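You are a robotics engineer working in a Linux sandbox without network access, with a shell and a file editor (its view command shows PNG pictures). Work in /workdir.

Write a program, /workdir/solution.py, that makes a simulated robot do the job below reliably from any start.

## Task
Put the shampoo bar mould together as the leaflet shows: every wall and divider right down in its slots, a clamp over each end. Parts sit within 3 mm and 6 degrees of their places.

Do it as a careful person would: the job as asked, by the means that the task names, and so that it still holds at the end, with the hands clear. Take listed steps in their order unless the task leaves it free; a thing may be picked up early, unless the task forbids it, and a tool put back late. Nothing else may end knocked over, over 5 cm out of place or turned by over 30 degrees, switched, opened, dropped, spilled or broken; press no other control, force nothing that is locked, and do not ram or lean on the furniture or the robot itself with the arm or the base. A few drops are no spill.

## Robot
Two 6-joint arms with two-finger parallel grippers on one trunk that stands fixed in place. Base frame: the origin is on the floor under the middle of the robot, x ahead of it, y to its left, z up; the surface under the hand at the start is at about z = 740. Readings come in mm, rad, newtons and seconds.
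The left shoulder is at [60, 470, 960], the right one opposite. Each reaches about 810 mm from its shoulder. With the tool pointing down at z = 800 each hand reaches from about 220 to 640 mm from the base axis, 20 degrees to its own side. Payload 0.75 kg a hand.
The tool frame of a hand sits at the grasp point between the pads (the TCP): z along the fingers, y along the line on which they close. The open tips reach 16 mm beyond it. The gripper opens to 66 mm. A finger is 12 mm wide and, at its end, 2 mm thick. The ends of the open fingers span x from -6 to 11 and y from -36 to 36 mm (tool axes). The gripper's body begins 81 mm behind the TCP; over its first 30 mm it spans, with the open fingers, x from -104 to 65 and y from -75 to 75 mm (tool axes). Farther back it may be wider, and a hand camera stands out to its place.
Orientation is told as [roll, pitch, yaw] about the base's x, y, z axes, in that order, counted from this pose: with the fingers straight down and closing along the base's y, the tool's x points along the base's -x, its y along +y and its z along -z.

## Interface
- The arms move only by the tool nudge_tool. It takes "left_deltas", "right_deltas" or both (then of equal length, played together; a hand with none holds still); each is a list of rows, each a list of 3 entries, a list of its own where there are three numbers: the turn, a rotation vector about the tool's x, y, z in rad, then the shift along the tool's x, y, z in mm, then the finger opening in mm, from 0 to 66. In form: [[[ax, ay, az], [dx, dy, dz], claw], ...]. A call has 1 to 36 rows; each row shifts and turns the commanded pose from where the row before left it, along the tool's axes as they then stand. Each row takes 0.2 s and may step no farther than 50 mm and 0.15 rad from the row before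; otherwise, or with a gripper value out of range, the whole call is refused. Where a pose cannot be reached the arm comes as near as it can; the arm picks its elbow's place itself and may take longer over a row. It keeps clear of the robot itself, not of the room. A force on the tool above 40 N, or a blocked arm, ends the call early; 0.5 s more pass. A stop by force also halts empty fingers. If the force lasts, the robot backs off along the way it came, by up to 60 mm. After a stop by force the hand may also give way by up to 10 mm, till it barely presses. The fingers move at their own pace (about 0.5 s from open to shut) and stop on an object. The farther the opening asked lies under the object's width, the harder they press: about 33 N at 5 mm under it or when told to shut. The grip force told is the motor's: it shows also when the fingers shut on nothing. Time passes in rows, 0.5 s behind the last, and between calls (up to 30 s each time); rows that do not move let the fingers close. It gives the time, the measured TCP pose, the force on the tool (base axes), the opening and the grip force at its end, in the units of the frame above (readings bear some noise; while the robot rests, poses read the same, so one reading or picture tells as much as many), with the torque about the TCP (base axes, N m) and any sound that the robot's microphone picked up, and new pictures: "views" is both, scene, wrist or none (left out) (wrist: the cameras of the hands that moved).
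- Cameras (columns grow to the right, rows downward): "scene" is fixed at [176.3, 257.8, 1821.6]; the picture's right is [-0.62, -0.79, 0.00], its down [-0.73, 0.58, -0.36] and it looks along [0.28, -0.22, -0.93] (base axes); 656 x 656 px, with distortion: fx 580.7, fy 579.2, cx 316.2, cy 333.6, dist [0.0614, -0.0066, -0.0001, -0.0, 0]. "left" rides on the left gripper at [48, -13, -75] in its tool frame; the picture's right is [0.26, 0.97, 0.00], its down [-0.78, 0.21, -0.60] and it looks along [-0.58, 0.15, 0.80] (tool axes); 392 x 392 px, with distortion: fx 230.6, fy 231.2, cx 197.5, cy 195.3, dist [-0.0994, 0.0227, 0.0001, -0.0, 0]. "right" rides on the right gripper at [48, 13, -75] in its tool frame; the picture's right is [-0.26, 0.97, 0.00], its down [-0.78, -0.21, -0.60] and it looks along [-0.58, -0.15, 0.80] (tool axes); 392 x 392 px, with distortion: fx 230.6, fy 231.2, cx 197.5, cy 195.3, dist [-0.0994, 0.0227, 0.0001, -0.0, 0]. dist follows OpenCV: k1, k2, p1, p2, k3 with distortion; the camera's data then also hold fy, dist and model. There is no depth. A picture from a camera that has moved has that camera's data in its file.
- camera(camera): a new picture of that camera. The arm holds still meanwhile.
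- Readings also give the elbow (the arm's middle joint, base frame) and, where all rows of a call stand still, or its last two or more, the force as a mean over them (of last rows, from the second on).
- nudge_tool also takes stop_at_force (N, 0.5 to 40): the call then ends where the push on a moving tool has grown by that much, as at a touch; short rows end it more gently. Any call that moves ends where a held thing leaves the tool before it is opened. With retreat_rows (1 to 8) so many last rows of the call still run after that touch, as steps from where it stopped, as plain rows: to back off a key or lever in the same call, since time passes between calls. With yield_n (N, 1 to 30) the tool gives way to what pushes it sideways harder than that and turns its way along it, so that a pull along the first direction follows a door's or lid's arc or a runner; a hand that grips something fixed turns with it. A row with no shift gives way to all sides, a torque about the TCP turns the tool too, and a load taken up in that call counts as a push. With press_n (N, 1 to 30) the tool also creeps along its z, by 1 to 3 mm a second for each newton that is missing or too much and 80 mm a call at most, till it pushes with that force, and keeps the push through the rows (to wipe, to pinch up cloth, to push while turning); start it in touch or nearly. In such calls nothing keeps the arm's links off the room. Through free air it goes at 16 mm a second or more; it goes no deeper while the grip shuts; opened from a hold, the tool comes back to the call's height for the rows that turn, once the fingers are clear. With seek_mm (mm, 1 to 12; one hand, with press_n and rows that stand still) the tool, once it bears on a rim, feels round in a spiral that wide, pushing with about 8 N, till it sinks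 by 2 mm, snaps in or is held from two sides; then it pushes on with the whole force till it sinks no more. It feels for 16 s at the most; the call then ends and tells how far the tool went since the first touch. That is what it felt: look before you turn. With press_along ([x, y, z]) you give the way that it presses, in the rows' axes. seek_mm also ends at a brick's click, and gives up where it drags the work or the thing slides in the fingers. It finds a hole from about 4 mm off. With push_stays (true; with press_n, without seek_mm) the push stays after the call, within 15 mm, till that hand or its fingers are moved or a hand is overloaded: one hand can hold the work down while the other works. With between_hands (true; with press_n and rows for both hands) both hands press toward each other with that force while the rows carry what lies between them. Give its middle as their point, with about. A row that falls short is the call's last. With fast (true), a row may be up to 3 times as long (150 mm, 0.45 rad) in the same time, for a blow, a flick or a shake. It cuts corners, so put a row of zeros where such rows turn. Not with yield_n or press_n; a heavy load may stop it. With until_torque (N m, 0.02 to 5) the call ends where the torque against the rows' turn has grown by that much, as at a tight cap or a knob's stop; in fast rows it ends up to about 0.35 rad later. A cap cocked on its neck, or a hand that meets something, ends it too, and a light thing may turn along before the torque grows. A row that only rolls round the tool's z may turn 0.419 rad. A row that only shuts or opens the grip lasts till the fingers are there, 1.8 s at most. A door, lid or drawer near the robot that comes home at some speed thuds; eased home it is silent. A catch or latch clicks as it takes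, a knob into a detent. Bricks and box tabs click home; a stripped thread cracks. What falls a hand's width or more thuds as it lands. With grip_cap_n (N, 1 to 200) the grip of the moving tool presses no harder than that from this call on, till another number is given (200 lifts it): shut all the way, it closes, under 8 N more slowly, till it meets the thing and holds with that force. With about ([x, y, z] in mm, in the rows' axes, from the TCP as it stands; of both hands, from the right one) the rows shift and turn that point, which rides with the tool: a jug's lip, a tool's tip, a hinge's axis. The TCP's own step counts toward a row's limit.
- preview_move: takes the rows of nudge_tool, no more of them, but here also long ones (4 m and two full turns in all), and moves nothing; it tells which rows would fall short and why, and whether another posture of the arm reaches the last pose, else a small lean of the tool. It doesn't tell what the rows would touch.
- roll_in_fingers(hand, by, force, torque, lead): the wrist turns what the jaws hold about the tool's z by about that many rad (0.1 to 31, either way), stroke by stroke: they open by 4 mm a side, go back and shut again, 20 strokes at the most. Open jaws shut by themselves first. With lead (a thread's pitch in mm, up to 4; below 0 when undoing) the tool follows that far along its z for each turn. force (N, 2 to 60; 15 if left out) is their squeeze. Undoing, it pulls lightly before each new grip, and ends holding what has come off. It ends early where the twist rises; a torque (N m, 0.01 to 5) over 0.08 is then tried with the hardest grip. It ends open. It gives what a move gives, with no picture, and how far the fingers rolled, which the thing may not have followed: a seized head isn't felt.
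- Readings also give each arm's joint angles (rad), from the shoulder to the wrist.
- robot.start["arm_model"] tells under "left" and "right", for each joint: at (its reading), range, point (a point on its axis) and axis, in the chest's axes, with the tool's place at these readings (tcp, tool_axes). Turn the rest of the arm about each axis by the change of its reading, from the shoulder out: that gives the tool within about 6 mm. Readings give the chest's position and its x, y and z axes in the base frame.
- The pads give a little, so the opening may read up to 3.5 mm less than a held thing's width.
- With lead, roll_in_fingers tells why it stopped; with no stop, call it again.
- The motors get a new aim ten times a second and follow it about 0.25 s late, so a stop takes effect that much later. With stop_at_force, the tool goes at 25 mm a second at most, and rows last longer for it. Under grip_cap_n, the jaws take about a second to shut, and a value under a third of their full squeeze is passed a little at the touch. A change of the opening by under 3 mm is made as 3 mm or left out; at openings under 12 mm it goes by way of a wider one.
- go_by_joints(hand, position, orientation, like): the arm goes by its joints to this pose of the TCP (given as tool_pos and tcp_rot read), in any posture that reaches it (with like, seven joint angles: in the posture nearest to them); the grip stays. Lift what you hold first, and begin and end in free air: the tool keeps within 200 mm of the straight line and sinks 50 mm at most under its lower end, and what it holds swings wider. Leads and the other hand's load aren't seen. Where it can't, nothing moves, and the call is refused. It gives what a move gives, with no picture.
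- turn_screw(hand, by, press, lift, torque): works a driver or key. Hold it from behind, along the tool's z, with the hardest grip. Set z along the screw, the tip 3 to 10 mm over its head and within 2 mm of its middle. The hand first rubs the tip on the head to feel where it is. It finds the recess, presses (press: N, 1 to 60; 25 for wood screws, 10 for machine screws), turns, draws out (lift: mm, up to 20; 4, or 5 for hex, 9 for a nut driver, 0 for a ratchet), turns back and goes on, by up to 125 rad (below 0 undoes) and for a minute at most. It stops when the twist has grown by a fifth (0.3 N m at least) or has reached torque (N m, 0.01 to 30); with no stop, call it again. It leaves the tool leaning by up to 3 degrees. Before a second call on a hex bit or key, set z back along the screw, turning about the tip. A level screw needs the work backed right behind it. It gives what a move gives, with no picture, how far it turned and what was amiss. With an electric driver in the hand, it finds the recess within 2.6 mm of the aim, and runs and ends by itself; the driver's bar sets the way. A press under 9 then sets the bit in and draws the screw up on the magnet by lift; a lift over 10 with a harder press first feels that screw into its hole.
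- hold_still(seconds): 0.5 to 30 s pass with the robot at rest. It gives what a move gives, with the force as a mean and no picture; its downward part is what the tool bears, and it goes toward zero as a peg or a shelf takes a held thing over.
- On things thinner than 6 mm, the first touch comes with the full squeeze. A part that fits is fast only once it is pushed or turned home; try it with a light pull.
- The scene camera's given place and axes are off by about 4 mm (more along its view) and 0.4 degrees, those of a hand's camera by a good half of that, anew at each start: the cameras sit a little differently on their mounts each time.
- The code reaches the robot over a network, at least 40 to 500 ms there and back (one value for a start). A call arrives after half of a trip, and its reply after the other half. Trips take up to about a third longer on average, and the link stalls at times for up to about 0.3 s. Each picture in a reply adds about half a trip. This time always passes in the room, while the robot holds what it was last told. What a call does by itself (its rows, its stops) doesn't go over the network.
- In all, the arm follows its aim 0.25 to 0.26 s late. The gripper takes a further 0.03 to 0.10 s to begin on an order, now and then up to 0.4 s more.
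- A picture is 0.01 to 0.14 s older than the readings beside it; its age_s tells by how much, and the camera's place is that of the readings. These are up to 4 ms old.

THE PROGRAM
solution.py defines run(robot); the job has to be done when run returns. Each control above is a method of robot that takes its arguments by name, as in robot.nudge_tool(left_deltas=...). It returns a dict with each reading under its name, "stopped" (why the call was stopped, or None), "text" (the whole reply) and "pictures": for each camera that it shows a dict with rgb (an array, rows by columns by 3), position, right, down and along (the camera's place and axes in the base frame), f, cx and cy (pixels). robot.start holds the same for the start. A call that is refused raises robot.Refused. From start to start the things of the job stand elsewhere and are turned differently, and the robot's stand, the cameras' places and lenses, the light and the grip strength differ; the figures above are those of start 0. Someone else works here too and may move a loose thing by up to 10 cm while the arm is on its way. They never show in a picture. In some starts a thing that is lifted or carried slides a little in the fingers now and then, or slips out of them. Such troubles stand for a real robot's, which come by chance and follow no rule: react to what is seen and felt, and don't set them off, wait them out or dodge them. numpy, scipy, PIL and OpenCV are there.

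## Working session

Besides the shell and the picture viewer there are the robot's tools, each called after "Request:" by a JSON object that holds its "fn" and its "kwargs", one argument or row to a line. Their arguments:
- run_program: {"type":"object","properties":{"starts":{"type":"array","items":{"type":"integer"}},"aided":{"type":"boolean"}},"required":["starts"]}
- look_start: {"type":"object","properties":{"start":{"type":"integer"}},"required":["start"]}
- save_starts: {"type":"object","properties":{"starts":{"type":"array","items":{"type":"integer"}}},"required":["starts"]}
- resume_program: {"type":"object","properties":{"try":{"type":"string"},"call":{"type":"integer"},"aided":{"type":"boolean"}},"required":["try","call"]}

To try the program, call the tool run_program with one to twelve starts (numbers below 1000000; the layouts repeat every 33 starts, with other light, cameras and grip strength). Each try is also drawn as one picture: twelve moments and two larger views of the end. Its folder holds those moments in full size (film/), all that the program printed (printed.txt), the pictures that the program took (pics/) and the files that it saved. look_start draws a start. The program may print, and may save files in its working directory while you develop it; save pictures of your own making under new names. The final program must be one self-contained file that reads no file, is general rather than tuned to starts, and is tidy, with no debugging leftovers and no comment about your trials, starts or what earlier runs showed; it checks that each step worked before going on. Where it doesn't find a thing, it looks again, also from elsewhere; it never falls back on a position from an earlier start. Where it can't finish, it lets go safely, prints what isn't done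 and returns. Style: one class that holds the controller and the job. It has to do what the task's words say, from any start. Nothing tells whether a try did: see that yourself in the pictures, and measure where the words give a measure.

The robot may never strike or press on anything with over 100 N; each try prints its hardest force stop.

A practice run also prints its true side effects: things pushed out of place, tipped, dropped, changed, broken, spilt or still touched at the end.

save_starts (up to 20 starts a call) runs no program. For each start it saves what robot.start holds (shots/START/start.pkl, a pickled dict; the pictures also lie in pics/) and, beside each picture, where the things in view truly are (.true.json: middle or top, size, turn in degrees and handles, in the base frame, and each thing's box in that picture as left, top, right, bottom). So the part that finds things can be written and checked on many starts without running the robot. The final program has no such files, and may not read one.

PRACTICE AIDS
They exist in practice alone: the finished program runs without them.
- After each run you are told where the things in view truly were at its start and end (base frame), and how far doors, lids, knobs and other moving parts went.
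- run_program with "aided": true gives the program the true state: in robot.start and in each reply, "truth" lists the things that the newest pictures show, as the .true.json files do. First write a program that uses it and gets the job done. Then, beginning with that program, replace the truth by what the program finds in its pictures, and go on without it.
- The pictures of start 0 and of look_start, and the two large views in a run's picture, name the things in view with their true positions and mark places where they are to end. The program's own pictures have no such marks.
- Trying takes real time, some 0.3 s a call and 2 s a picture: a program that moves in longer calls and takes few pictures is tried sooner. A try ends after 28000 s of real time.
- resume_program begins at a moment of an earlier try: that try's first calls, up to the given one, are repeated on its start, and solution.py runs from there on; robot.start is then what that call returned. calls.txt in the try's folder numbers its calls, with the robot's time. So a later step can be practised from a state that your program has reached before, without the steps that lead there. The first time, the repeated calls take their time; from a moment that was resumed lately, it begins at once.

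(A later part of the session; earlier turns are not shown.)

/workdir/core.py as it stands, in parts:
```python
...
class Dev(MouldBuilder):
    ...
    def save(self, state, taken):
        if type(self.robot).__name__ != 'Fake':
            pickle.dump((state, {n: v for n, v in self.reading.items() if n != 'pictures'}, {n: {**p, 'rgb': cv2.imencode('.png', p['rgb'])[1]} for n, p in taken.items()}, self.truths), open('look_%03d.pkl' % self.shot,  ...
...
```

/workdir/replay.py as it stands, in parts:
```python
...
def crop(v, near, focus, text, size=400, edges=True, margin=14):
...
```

View /tmp/f0.png

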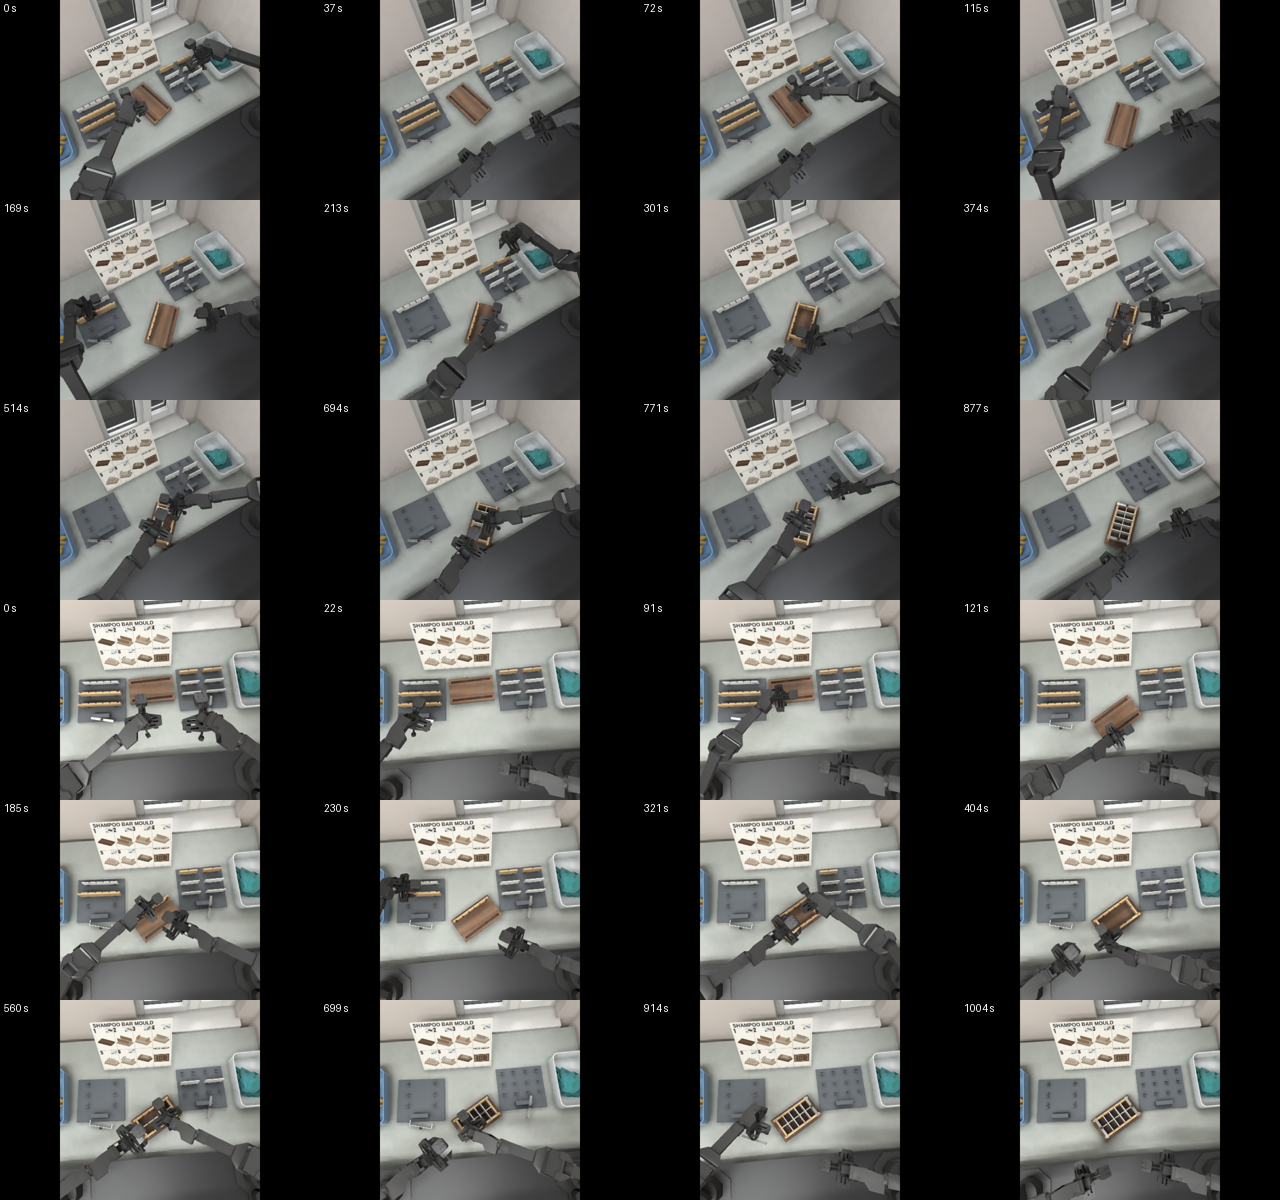

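View /tmp/f1.png

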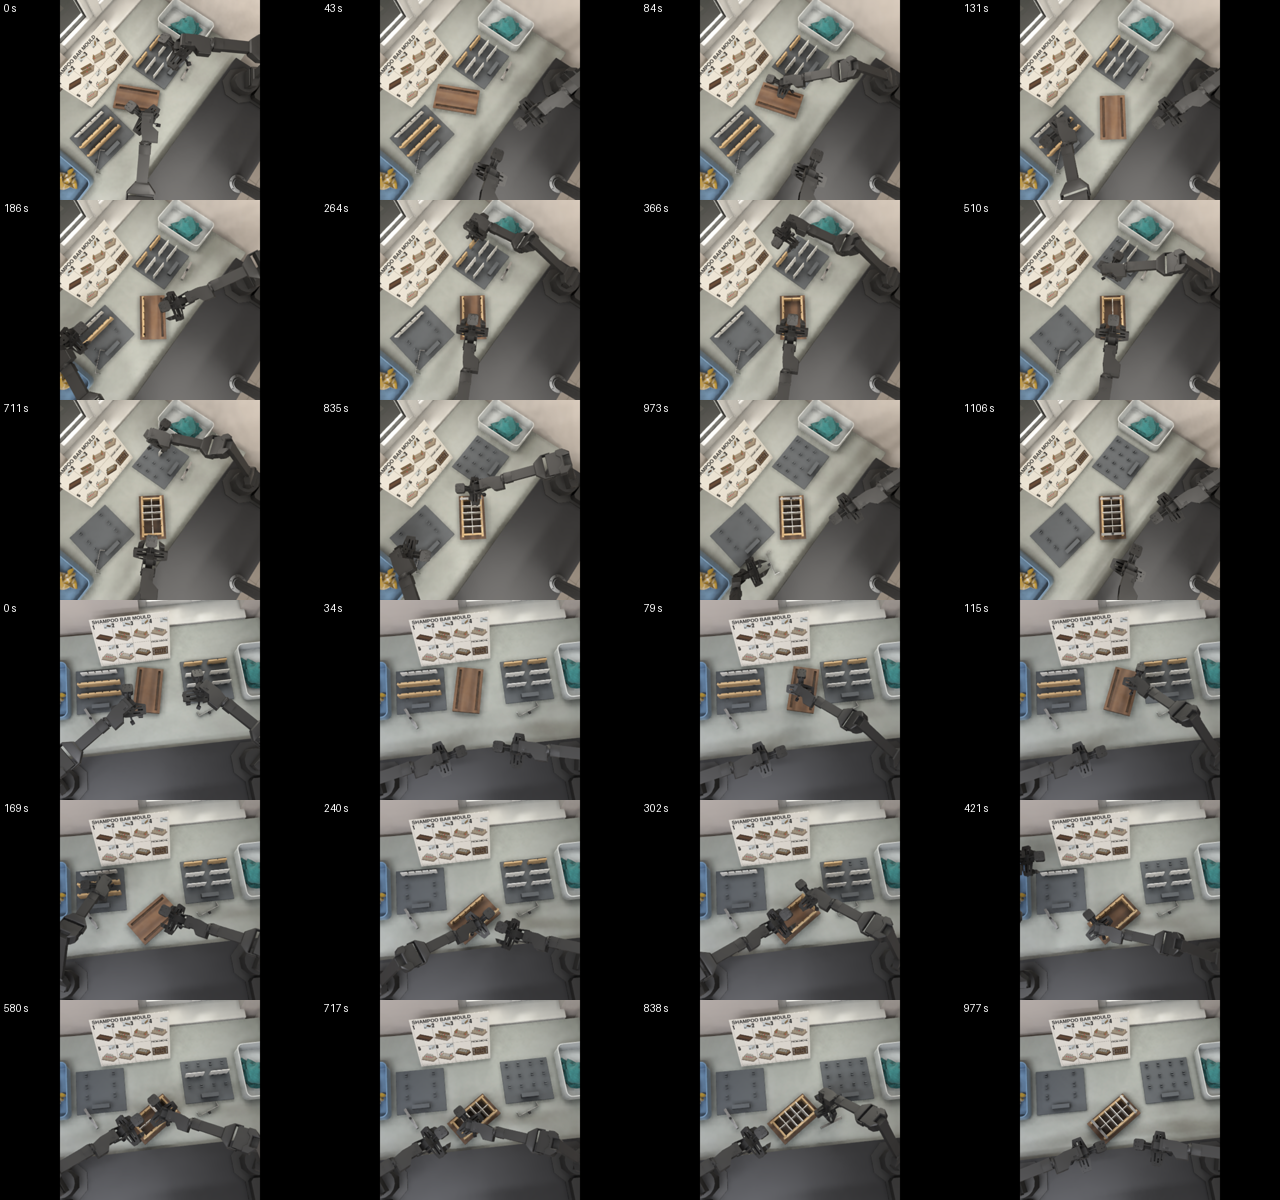

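```bash
cd /workdir && ls runs/053_start234/pics | grep png | head -45 | tr '\n' ' '; echo; sed -n 1,75p runs/053_start234/calls.txt | tr '\n' ';'; echo; python3 -c "
from PIL import Image, ImageDraw
import glob,os
def sheet(fs,out,W=8,s=240):
    im=Image.new('RGB',(W*s,((len(fs)+W-1)//W)*s)); d=ImageDraw.Draw(im)
    for i,f in enumerate(fs):
        im.paste(Image.open(f).convert('RGB').resize((s,s)),((i%W)*s,(i//W)*s)); d.text(((i%W)*s+3,(i//W)*s+3),os.path.basename(f),fill=(255,255,0))
    im.save(out)
fs=sorted(glob.glob('runs/053_start234/pics/*.png'))[:32]
sheet(fs,'/tmp/m234.png')
fs=sorted(glob.glob('runs/052_start216/pics/*.png'))
fs=[f for f in fs if 'right' not in f][-56:]
sheet(fs,'/tmp/m216.png')
fl=sorted(glob.glob('runs/053_start234/film/*.png'))[:4]
im=Image.new('RGB',(1600,400))
for i,f in enumerate(fl):
    a=Image.open(f).convert('RGB'); w,h=a.size
    im.paste(a.crop((int(w*.02),int(h*.35),int(w*.52),int(h*.85))).resize((400,400),Image.LANCZOS),(400*i,0))
im.save('/tmp/z234.png')
"
```

```text
000_left.png 000_right.png 000_scene.png 001_left.png 002_right.png 011_scene.png 015_left.png 016_left.png 019_left.png 020_left.png 028_right.png 029_right.png 032_right.png 033_right.png 040_left.png 042_left.png 050_left.png 052_left.png 054_left.png 056_left.png 059_left.png 061_left.png 064_left.png 066_left.png 072_left.png 081_right.png 082_left.png 092_right.png 093_left.png 095_right.png 096_left.png 104_right.png 105_left.png 109_right.png 110_left.png 113_right.png 114_left.png 119_right.png 120_left.png 128_right.png 129_left.png 132_right.png 133_left.png 137_right.png 138_left.png 
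1 0.1 s camera;2 0.3 s camera;3 4.9 s nudge_tool;4 5.7 s go_by_joints;5 6.5 s nudge_tool;6 11.1 s nudge_tool;7 11.9 s go_by_joints;8 12.7 s nudge_tool;9 12.8 s camera;10 21.7 s nudge_tool;11 22.8 s nudge_tool;12 22.9 s camera;13 23.2 s camera;14 25.3 s nudge_tool;15 26.4 s nudge_tool;16 26.5 s camera;17 26.9 s camera;18 34.1 s nudge_tool;19 35.2 s nudge_tool;20 39.6 s nudge_tool;21 40.6 s nudge_tool;22 40.7 s camera;23 41.1 s camera;24 42.8 s nudge_tool;25 43.8 s nudge_tool;26 43.9 s camera;27 44.3 s camera;28 78.3 s nudge_tool;29 79.2 s nudge_tool;30 84.0 s nudge_tool;31 85.2 s nudge_tool;32 85.3 s camera;33 87.2 s nudge_tool;34 87.3 s camera;35 91.2 s nudge_tool;36 92.8 s nudge_tool;37 94.9 s nudge_tool;38 96.2 s nudge_tool;39 97.3 s nudge_tool;40 97.4 s camera;41 98.8 s nudge_tool;42 98.9 s camera;43 100.0 s nudge_tool;44 100.1 s camera;45 101.2 s nudge_tool;46 101.3 s camera;47 104.1 s nudge_tool;48 104.2 s camera;49 108.6 s nudge_tool;50 108.8 s camera;51 113.7 s nudge_tool;52 113.8 s camera;53 116.4 s nudge_tool;54 116.5 s camera;55 118.0 s nudge_tool;56 119.2 s nudge_tool;57 121.5 s nudge_tool;58 122.9 s nudge_tool;59 123.0 s camera;60 126.2 s nudge_tool;61 127.0 s nudge_tool;62 135.0 s nudge_tool;63 135.8 s nudge_tool;64 137.2 s nudge_tool;65 140.4 s nudge_tool;66 141.5 s nudge_tool;67 141.6 s camera;68 141.8 s camera;69 143.8 s nudge_tool;70 145.6 s nudge_tool;71 146.8 s nudge_tool;72 148.8 s nudge_tool;73 156.7 s nudge_tool;74 157.5 s nudge_tool;75 158.7 s nudge_tool;
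```

View /tmp/m234.png

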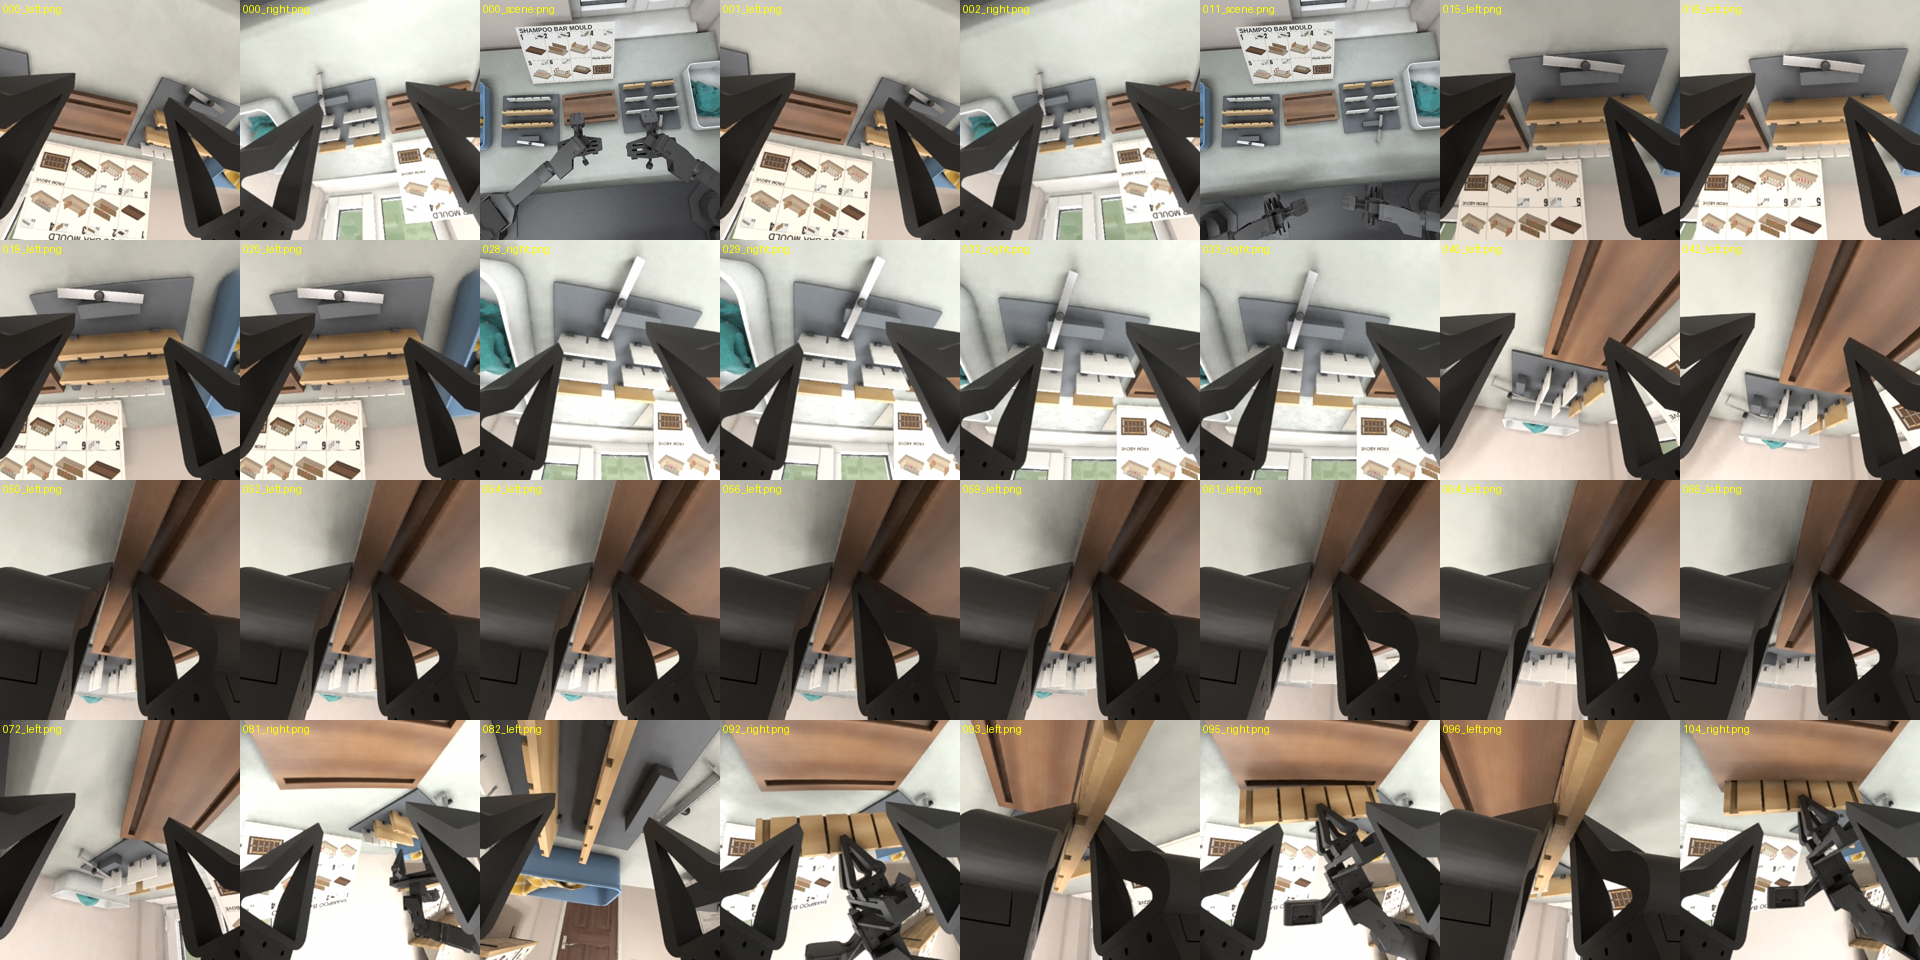

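View /tmp/z234.png

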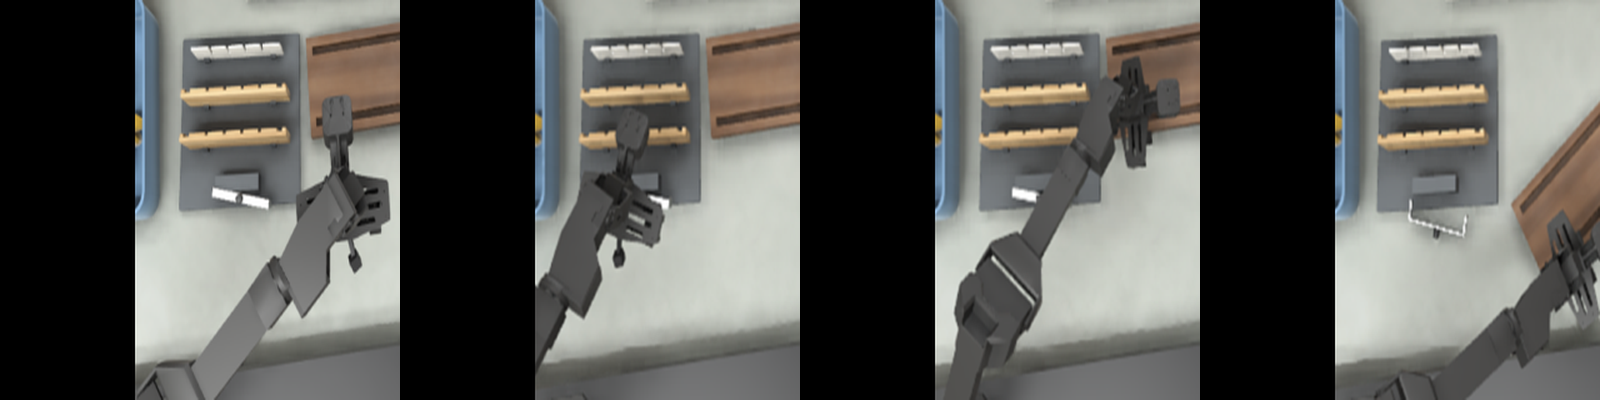

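View /tmp/m216.png

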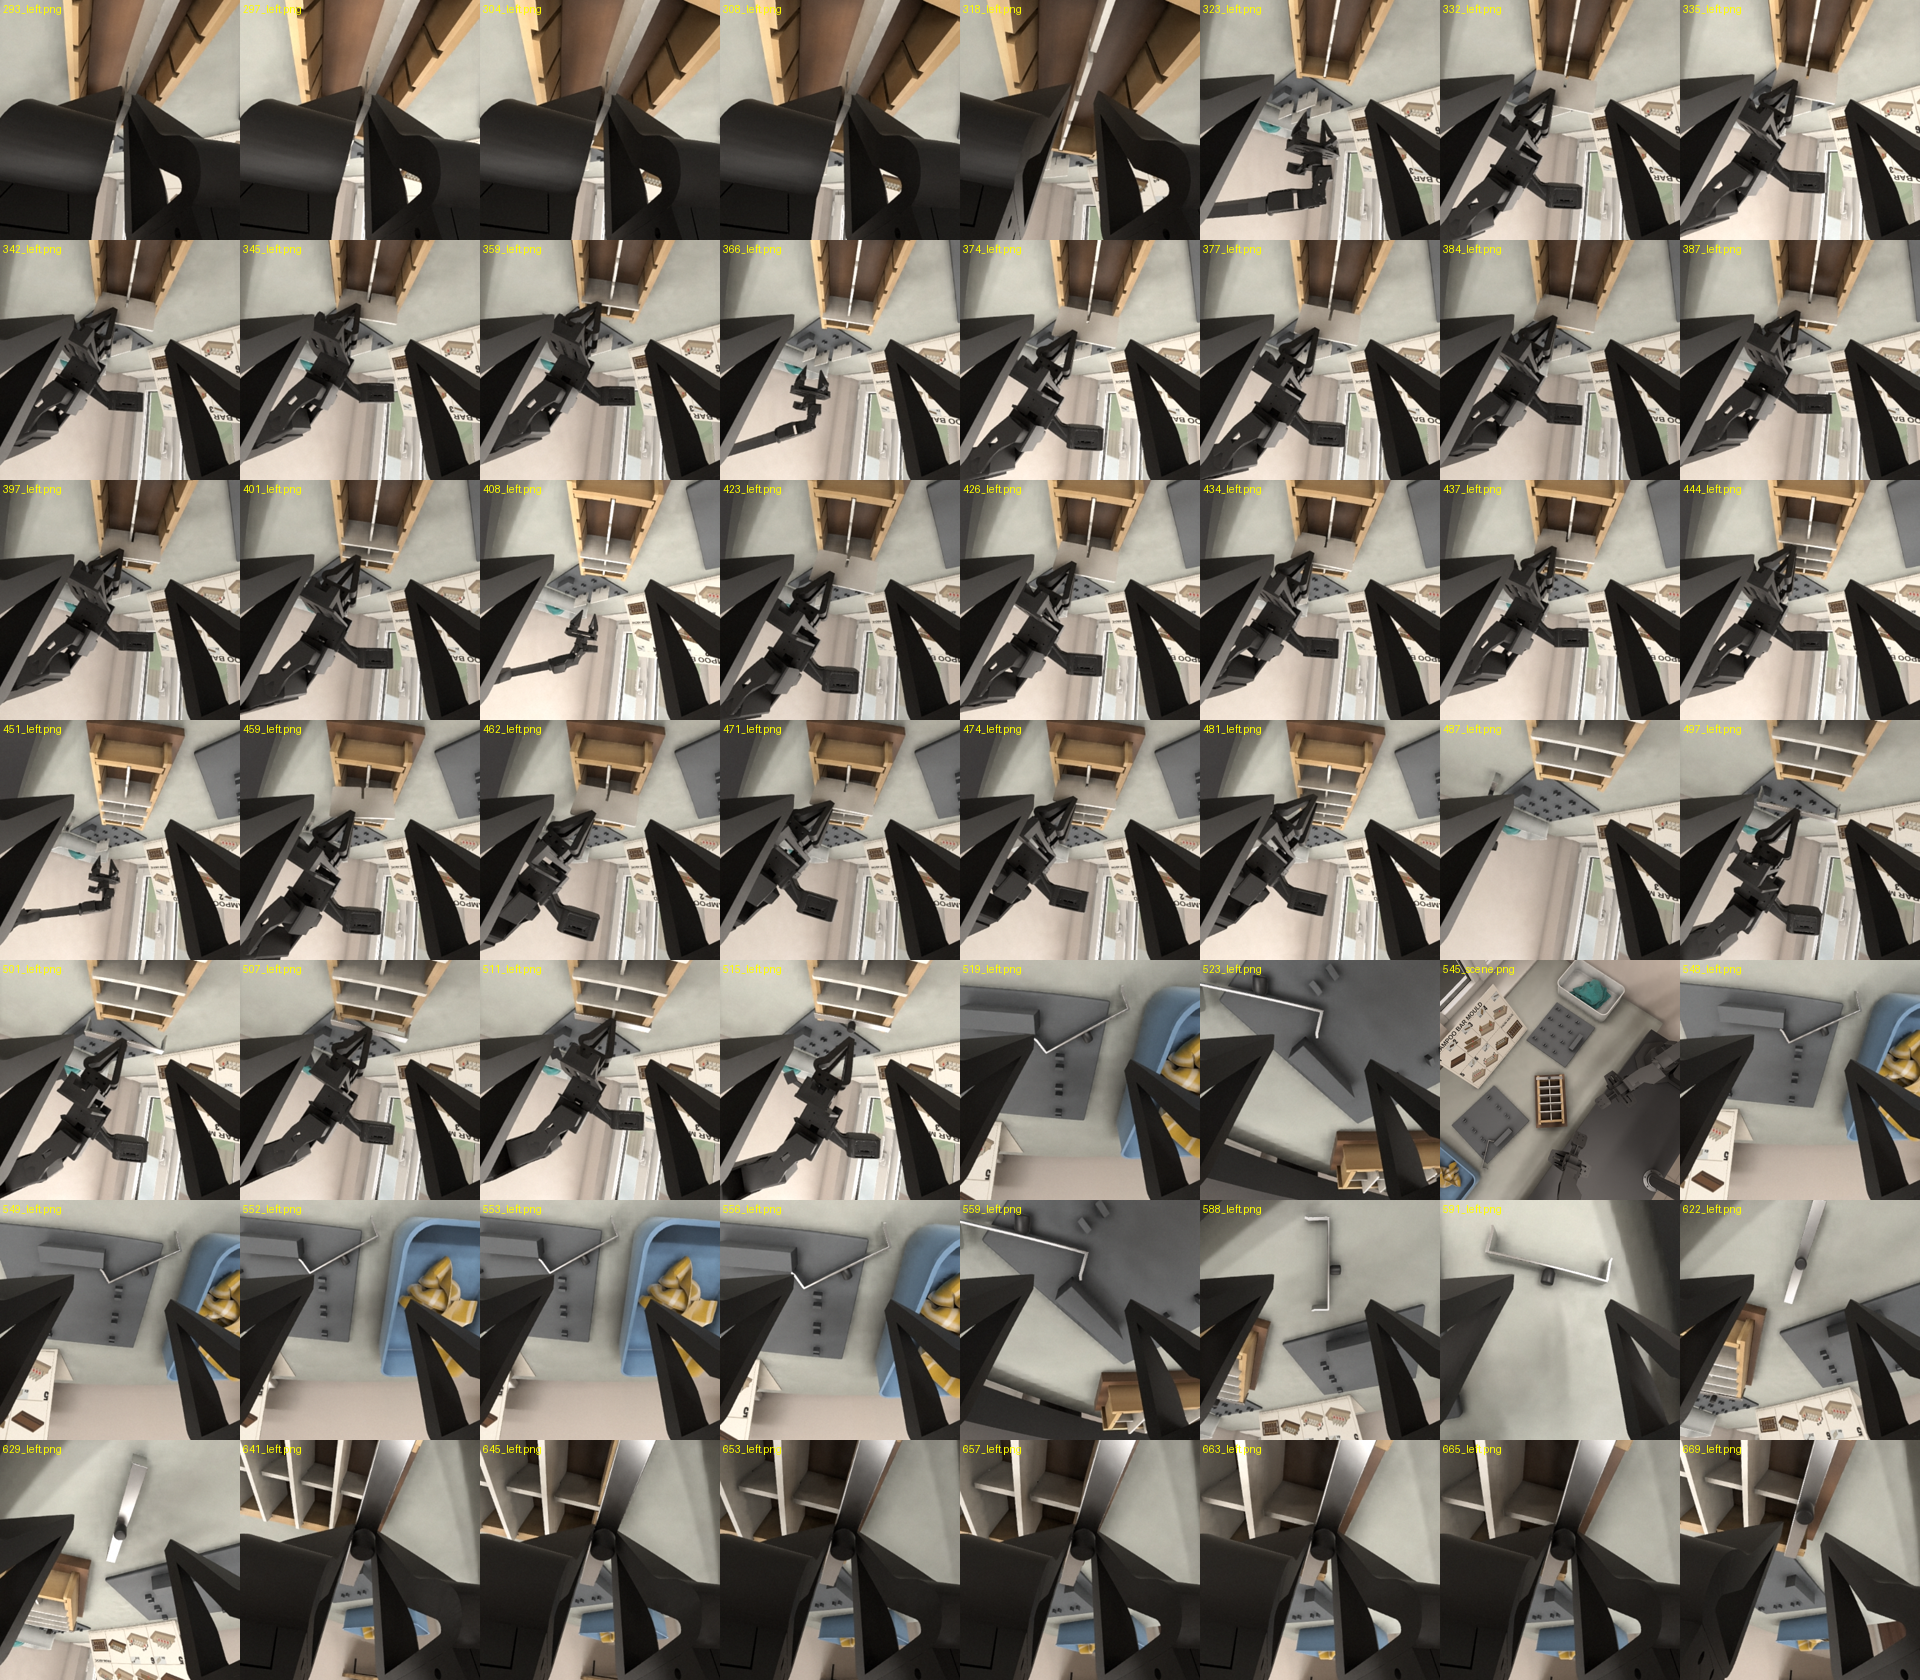

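```bash
cd /workdir && python3 -c "
from PIL import Image, ImageDraw
import glob,os
rows=['runs/052_start219','runs/053_start226','runs/053_start229']
im=Image.new('RGB',(6*320,3*320)); d=ImageDraw.Draw(im)
for r,p in enumerate(rows):
    fs=[f for f in sorted(glob.glob(p+'/pics/*.png')) if 'scene' not in f]
    n=len(fs)
    for c,k in enumerate([n-60,n-50,n-40,n-31,n-24,n-15]):
        f=fs[k]
        im.paste(Image.open(f).convert('RGB').resize((320,320)),(c*320,r*320)); d.text((c*320+3,r*320+3),p[-3:]+' '+os.path.basename(f),fill=(255,255,0))
im.save('/tmp/ends.png')
im=Image.new('RGB',(1800,600))
for r,p in enumerate(rows):
    a=Image.open(sorted(glob.glob(p+'/film/*.png'))[-1]).convert('RGB'); w,h=a.size
    im.paste(a.crop((int(w*.3),int(h*.3),int(w*.7),int(h*.3)+int(w*.4))).resize((600,600),Image.LANCZOS),(600*r,0))
im.save('/tmp/ends2.png')
"; cmp solution.py sol_052.py && echo unchanged
```

```text
unchanged
```

View /tmp/ends.png

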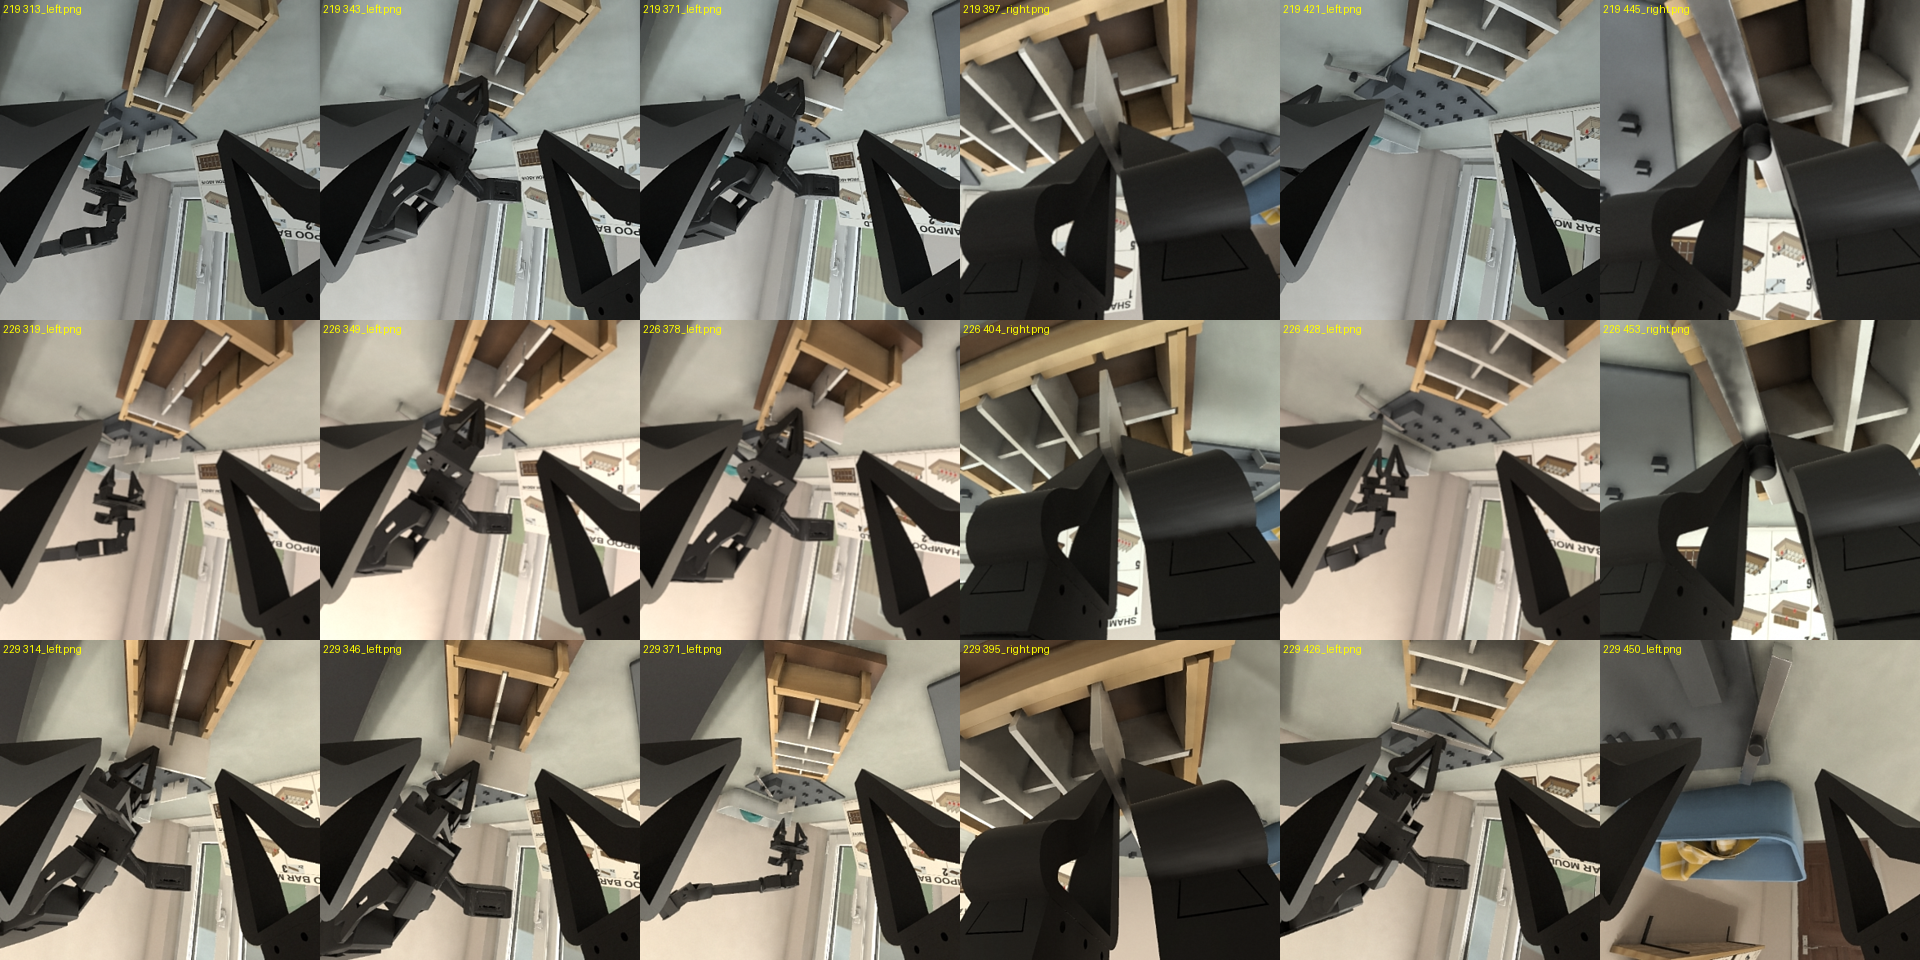

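View /tmp/ends2.png

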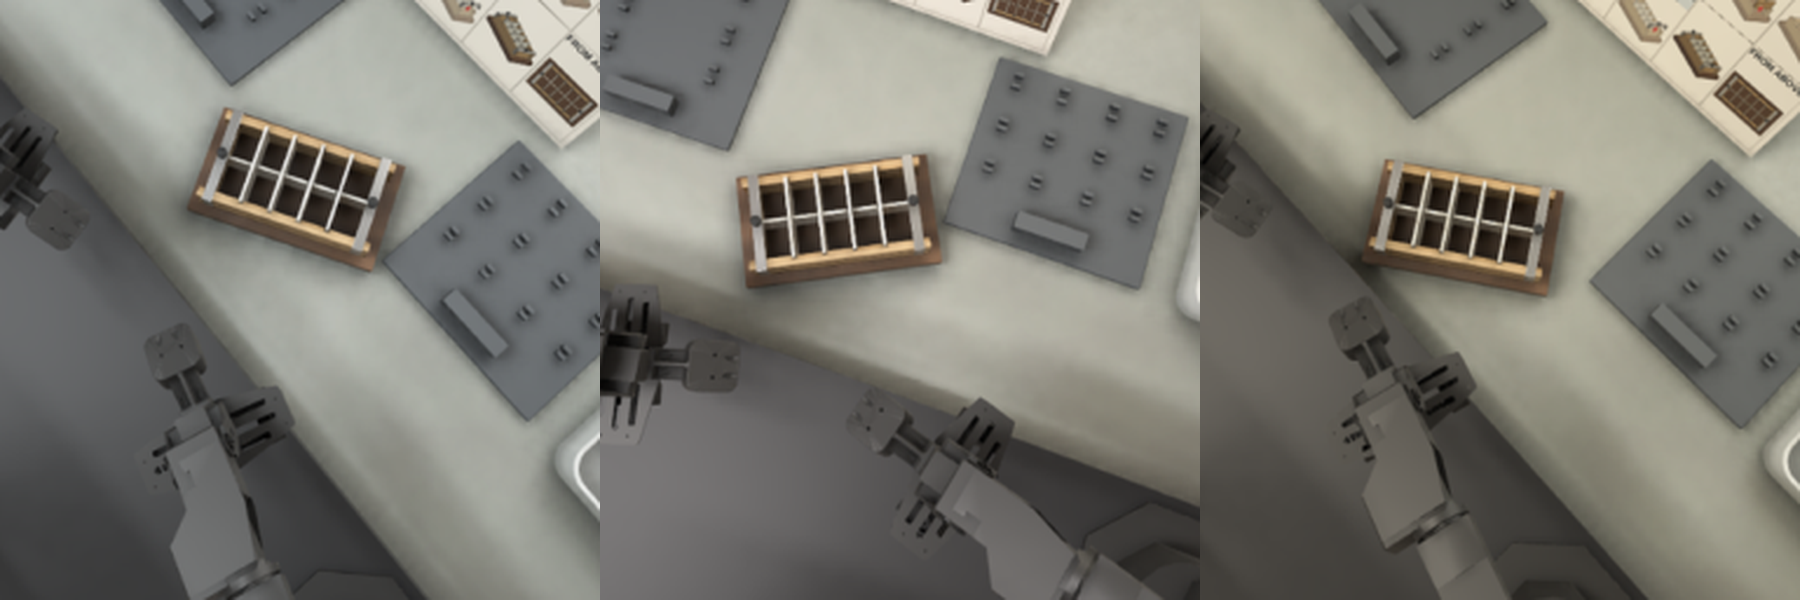

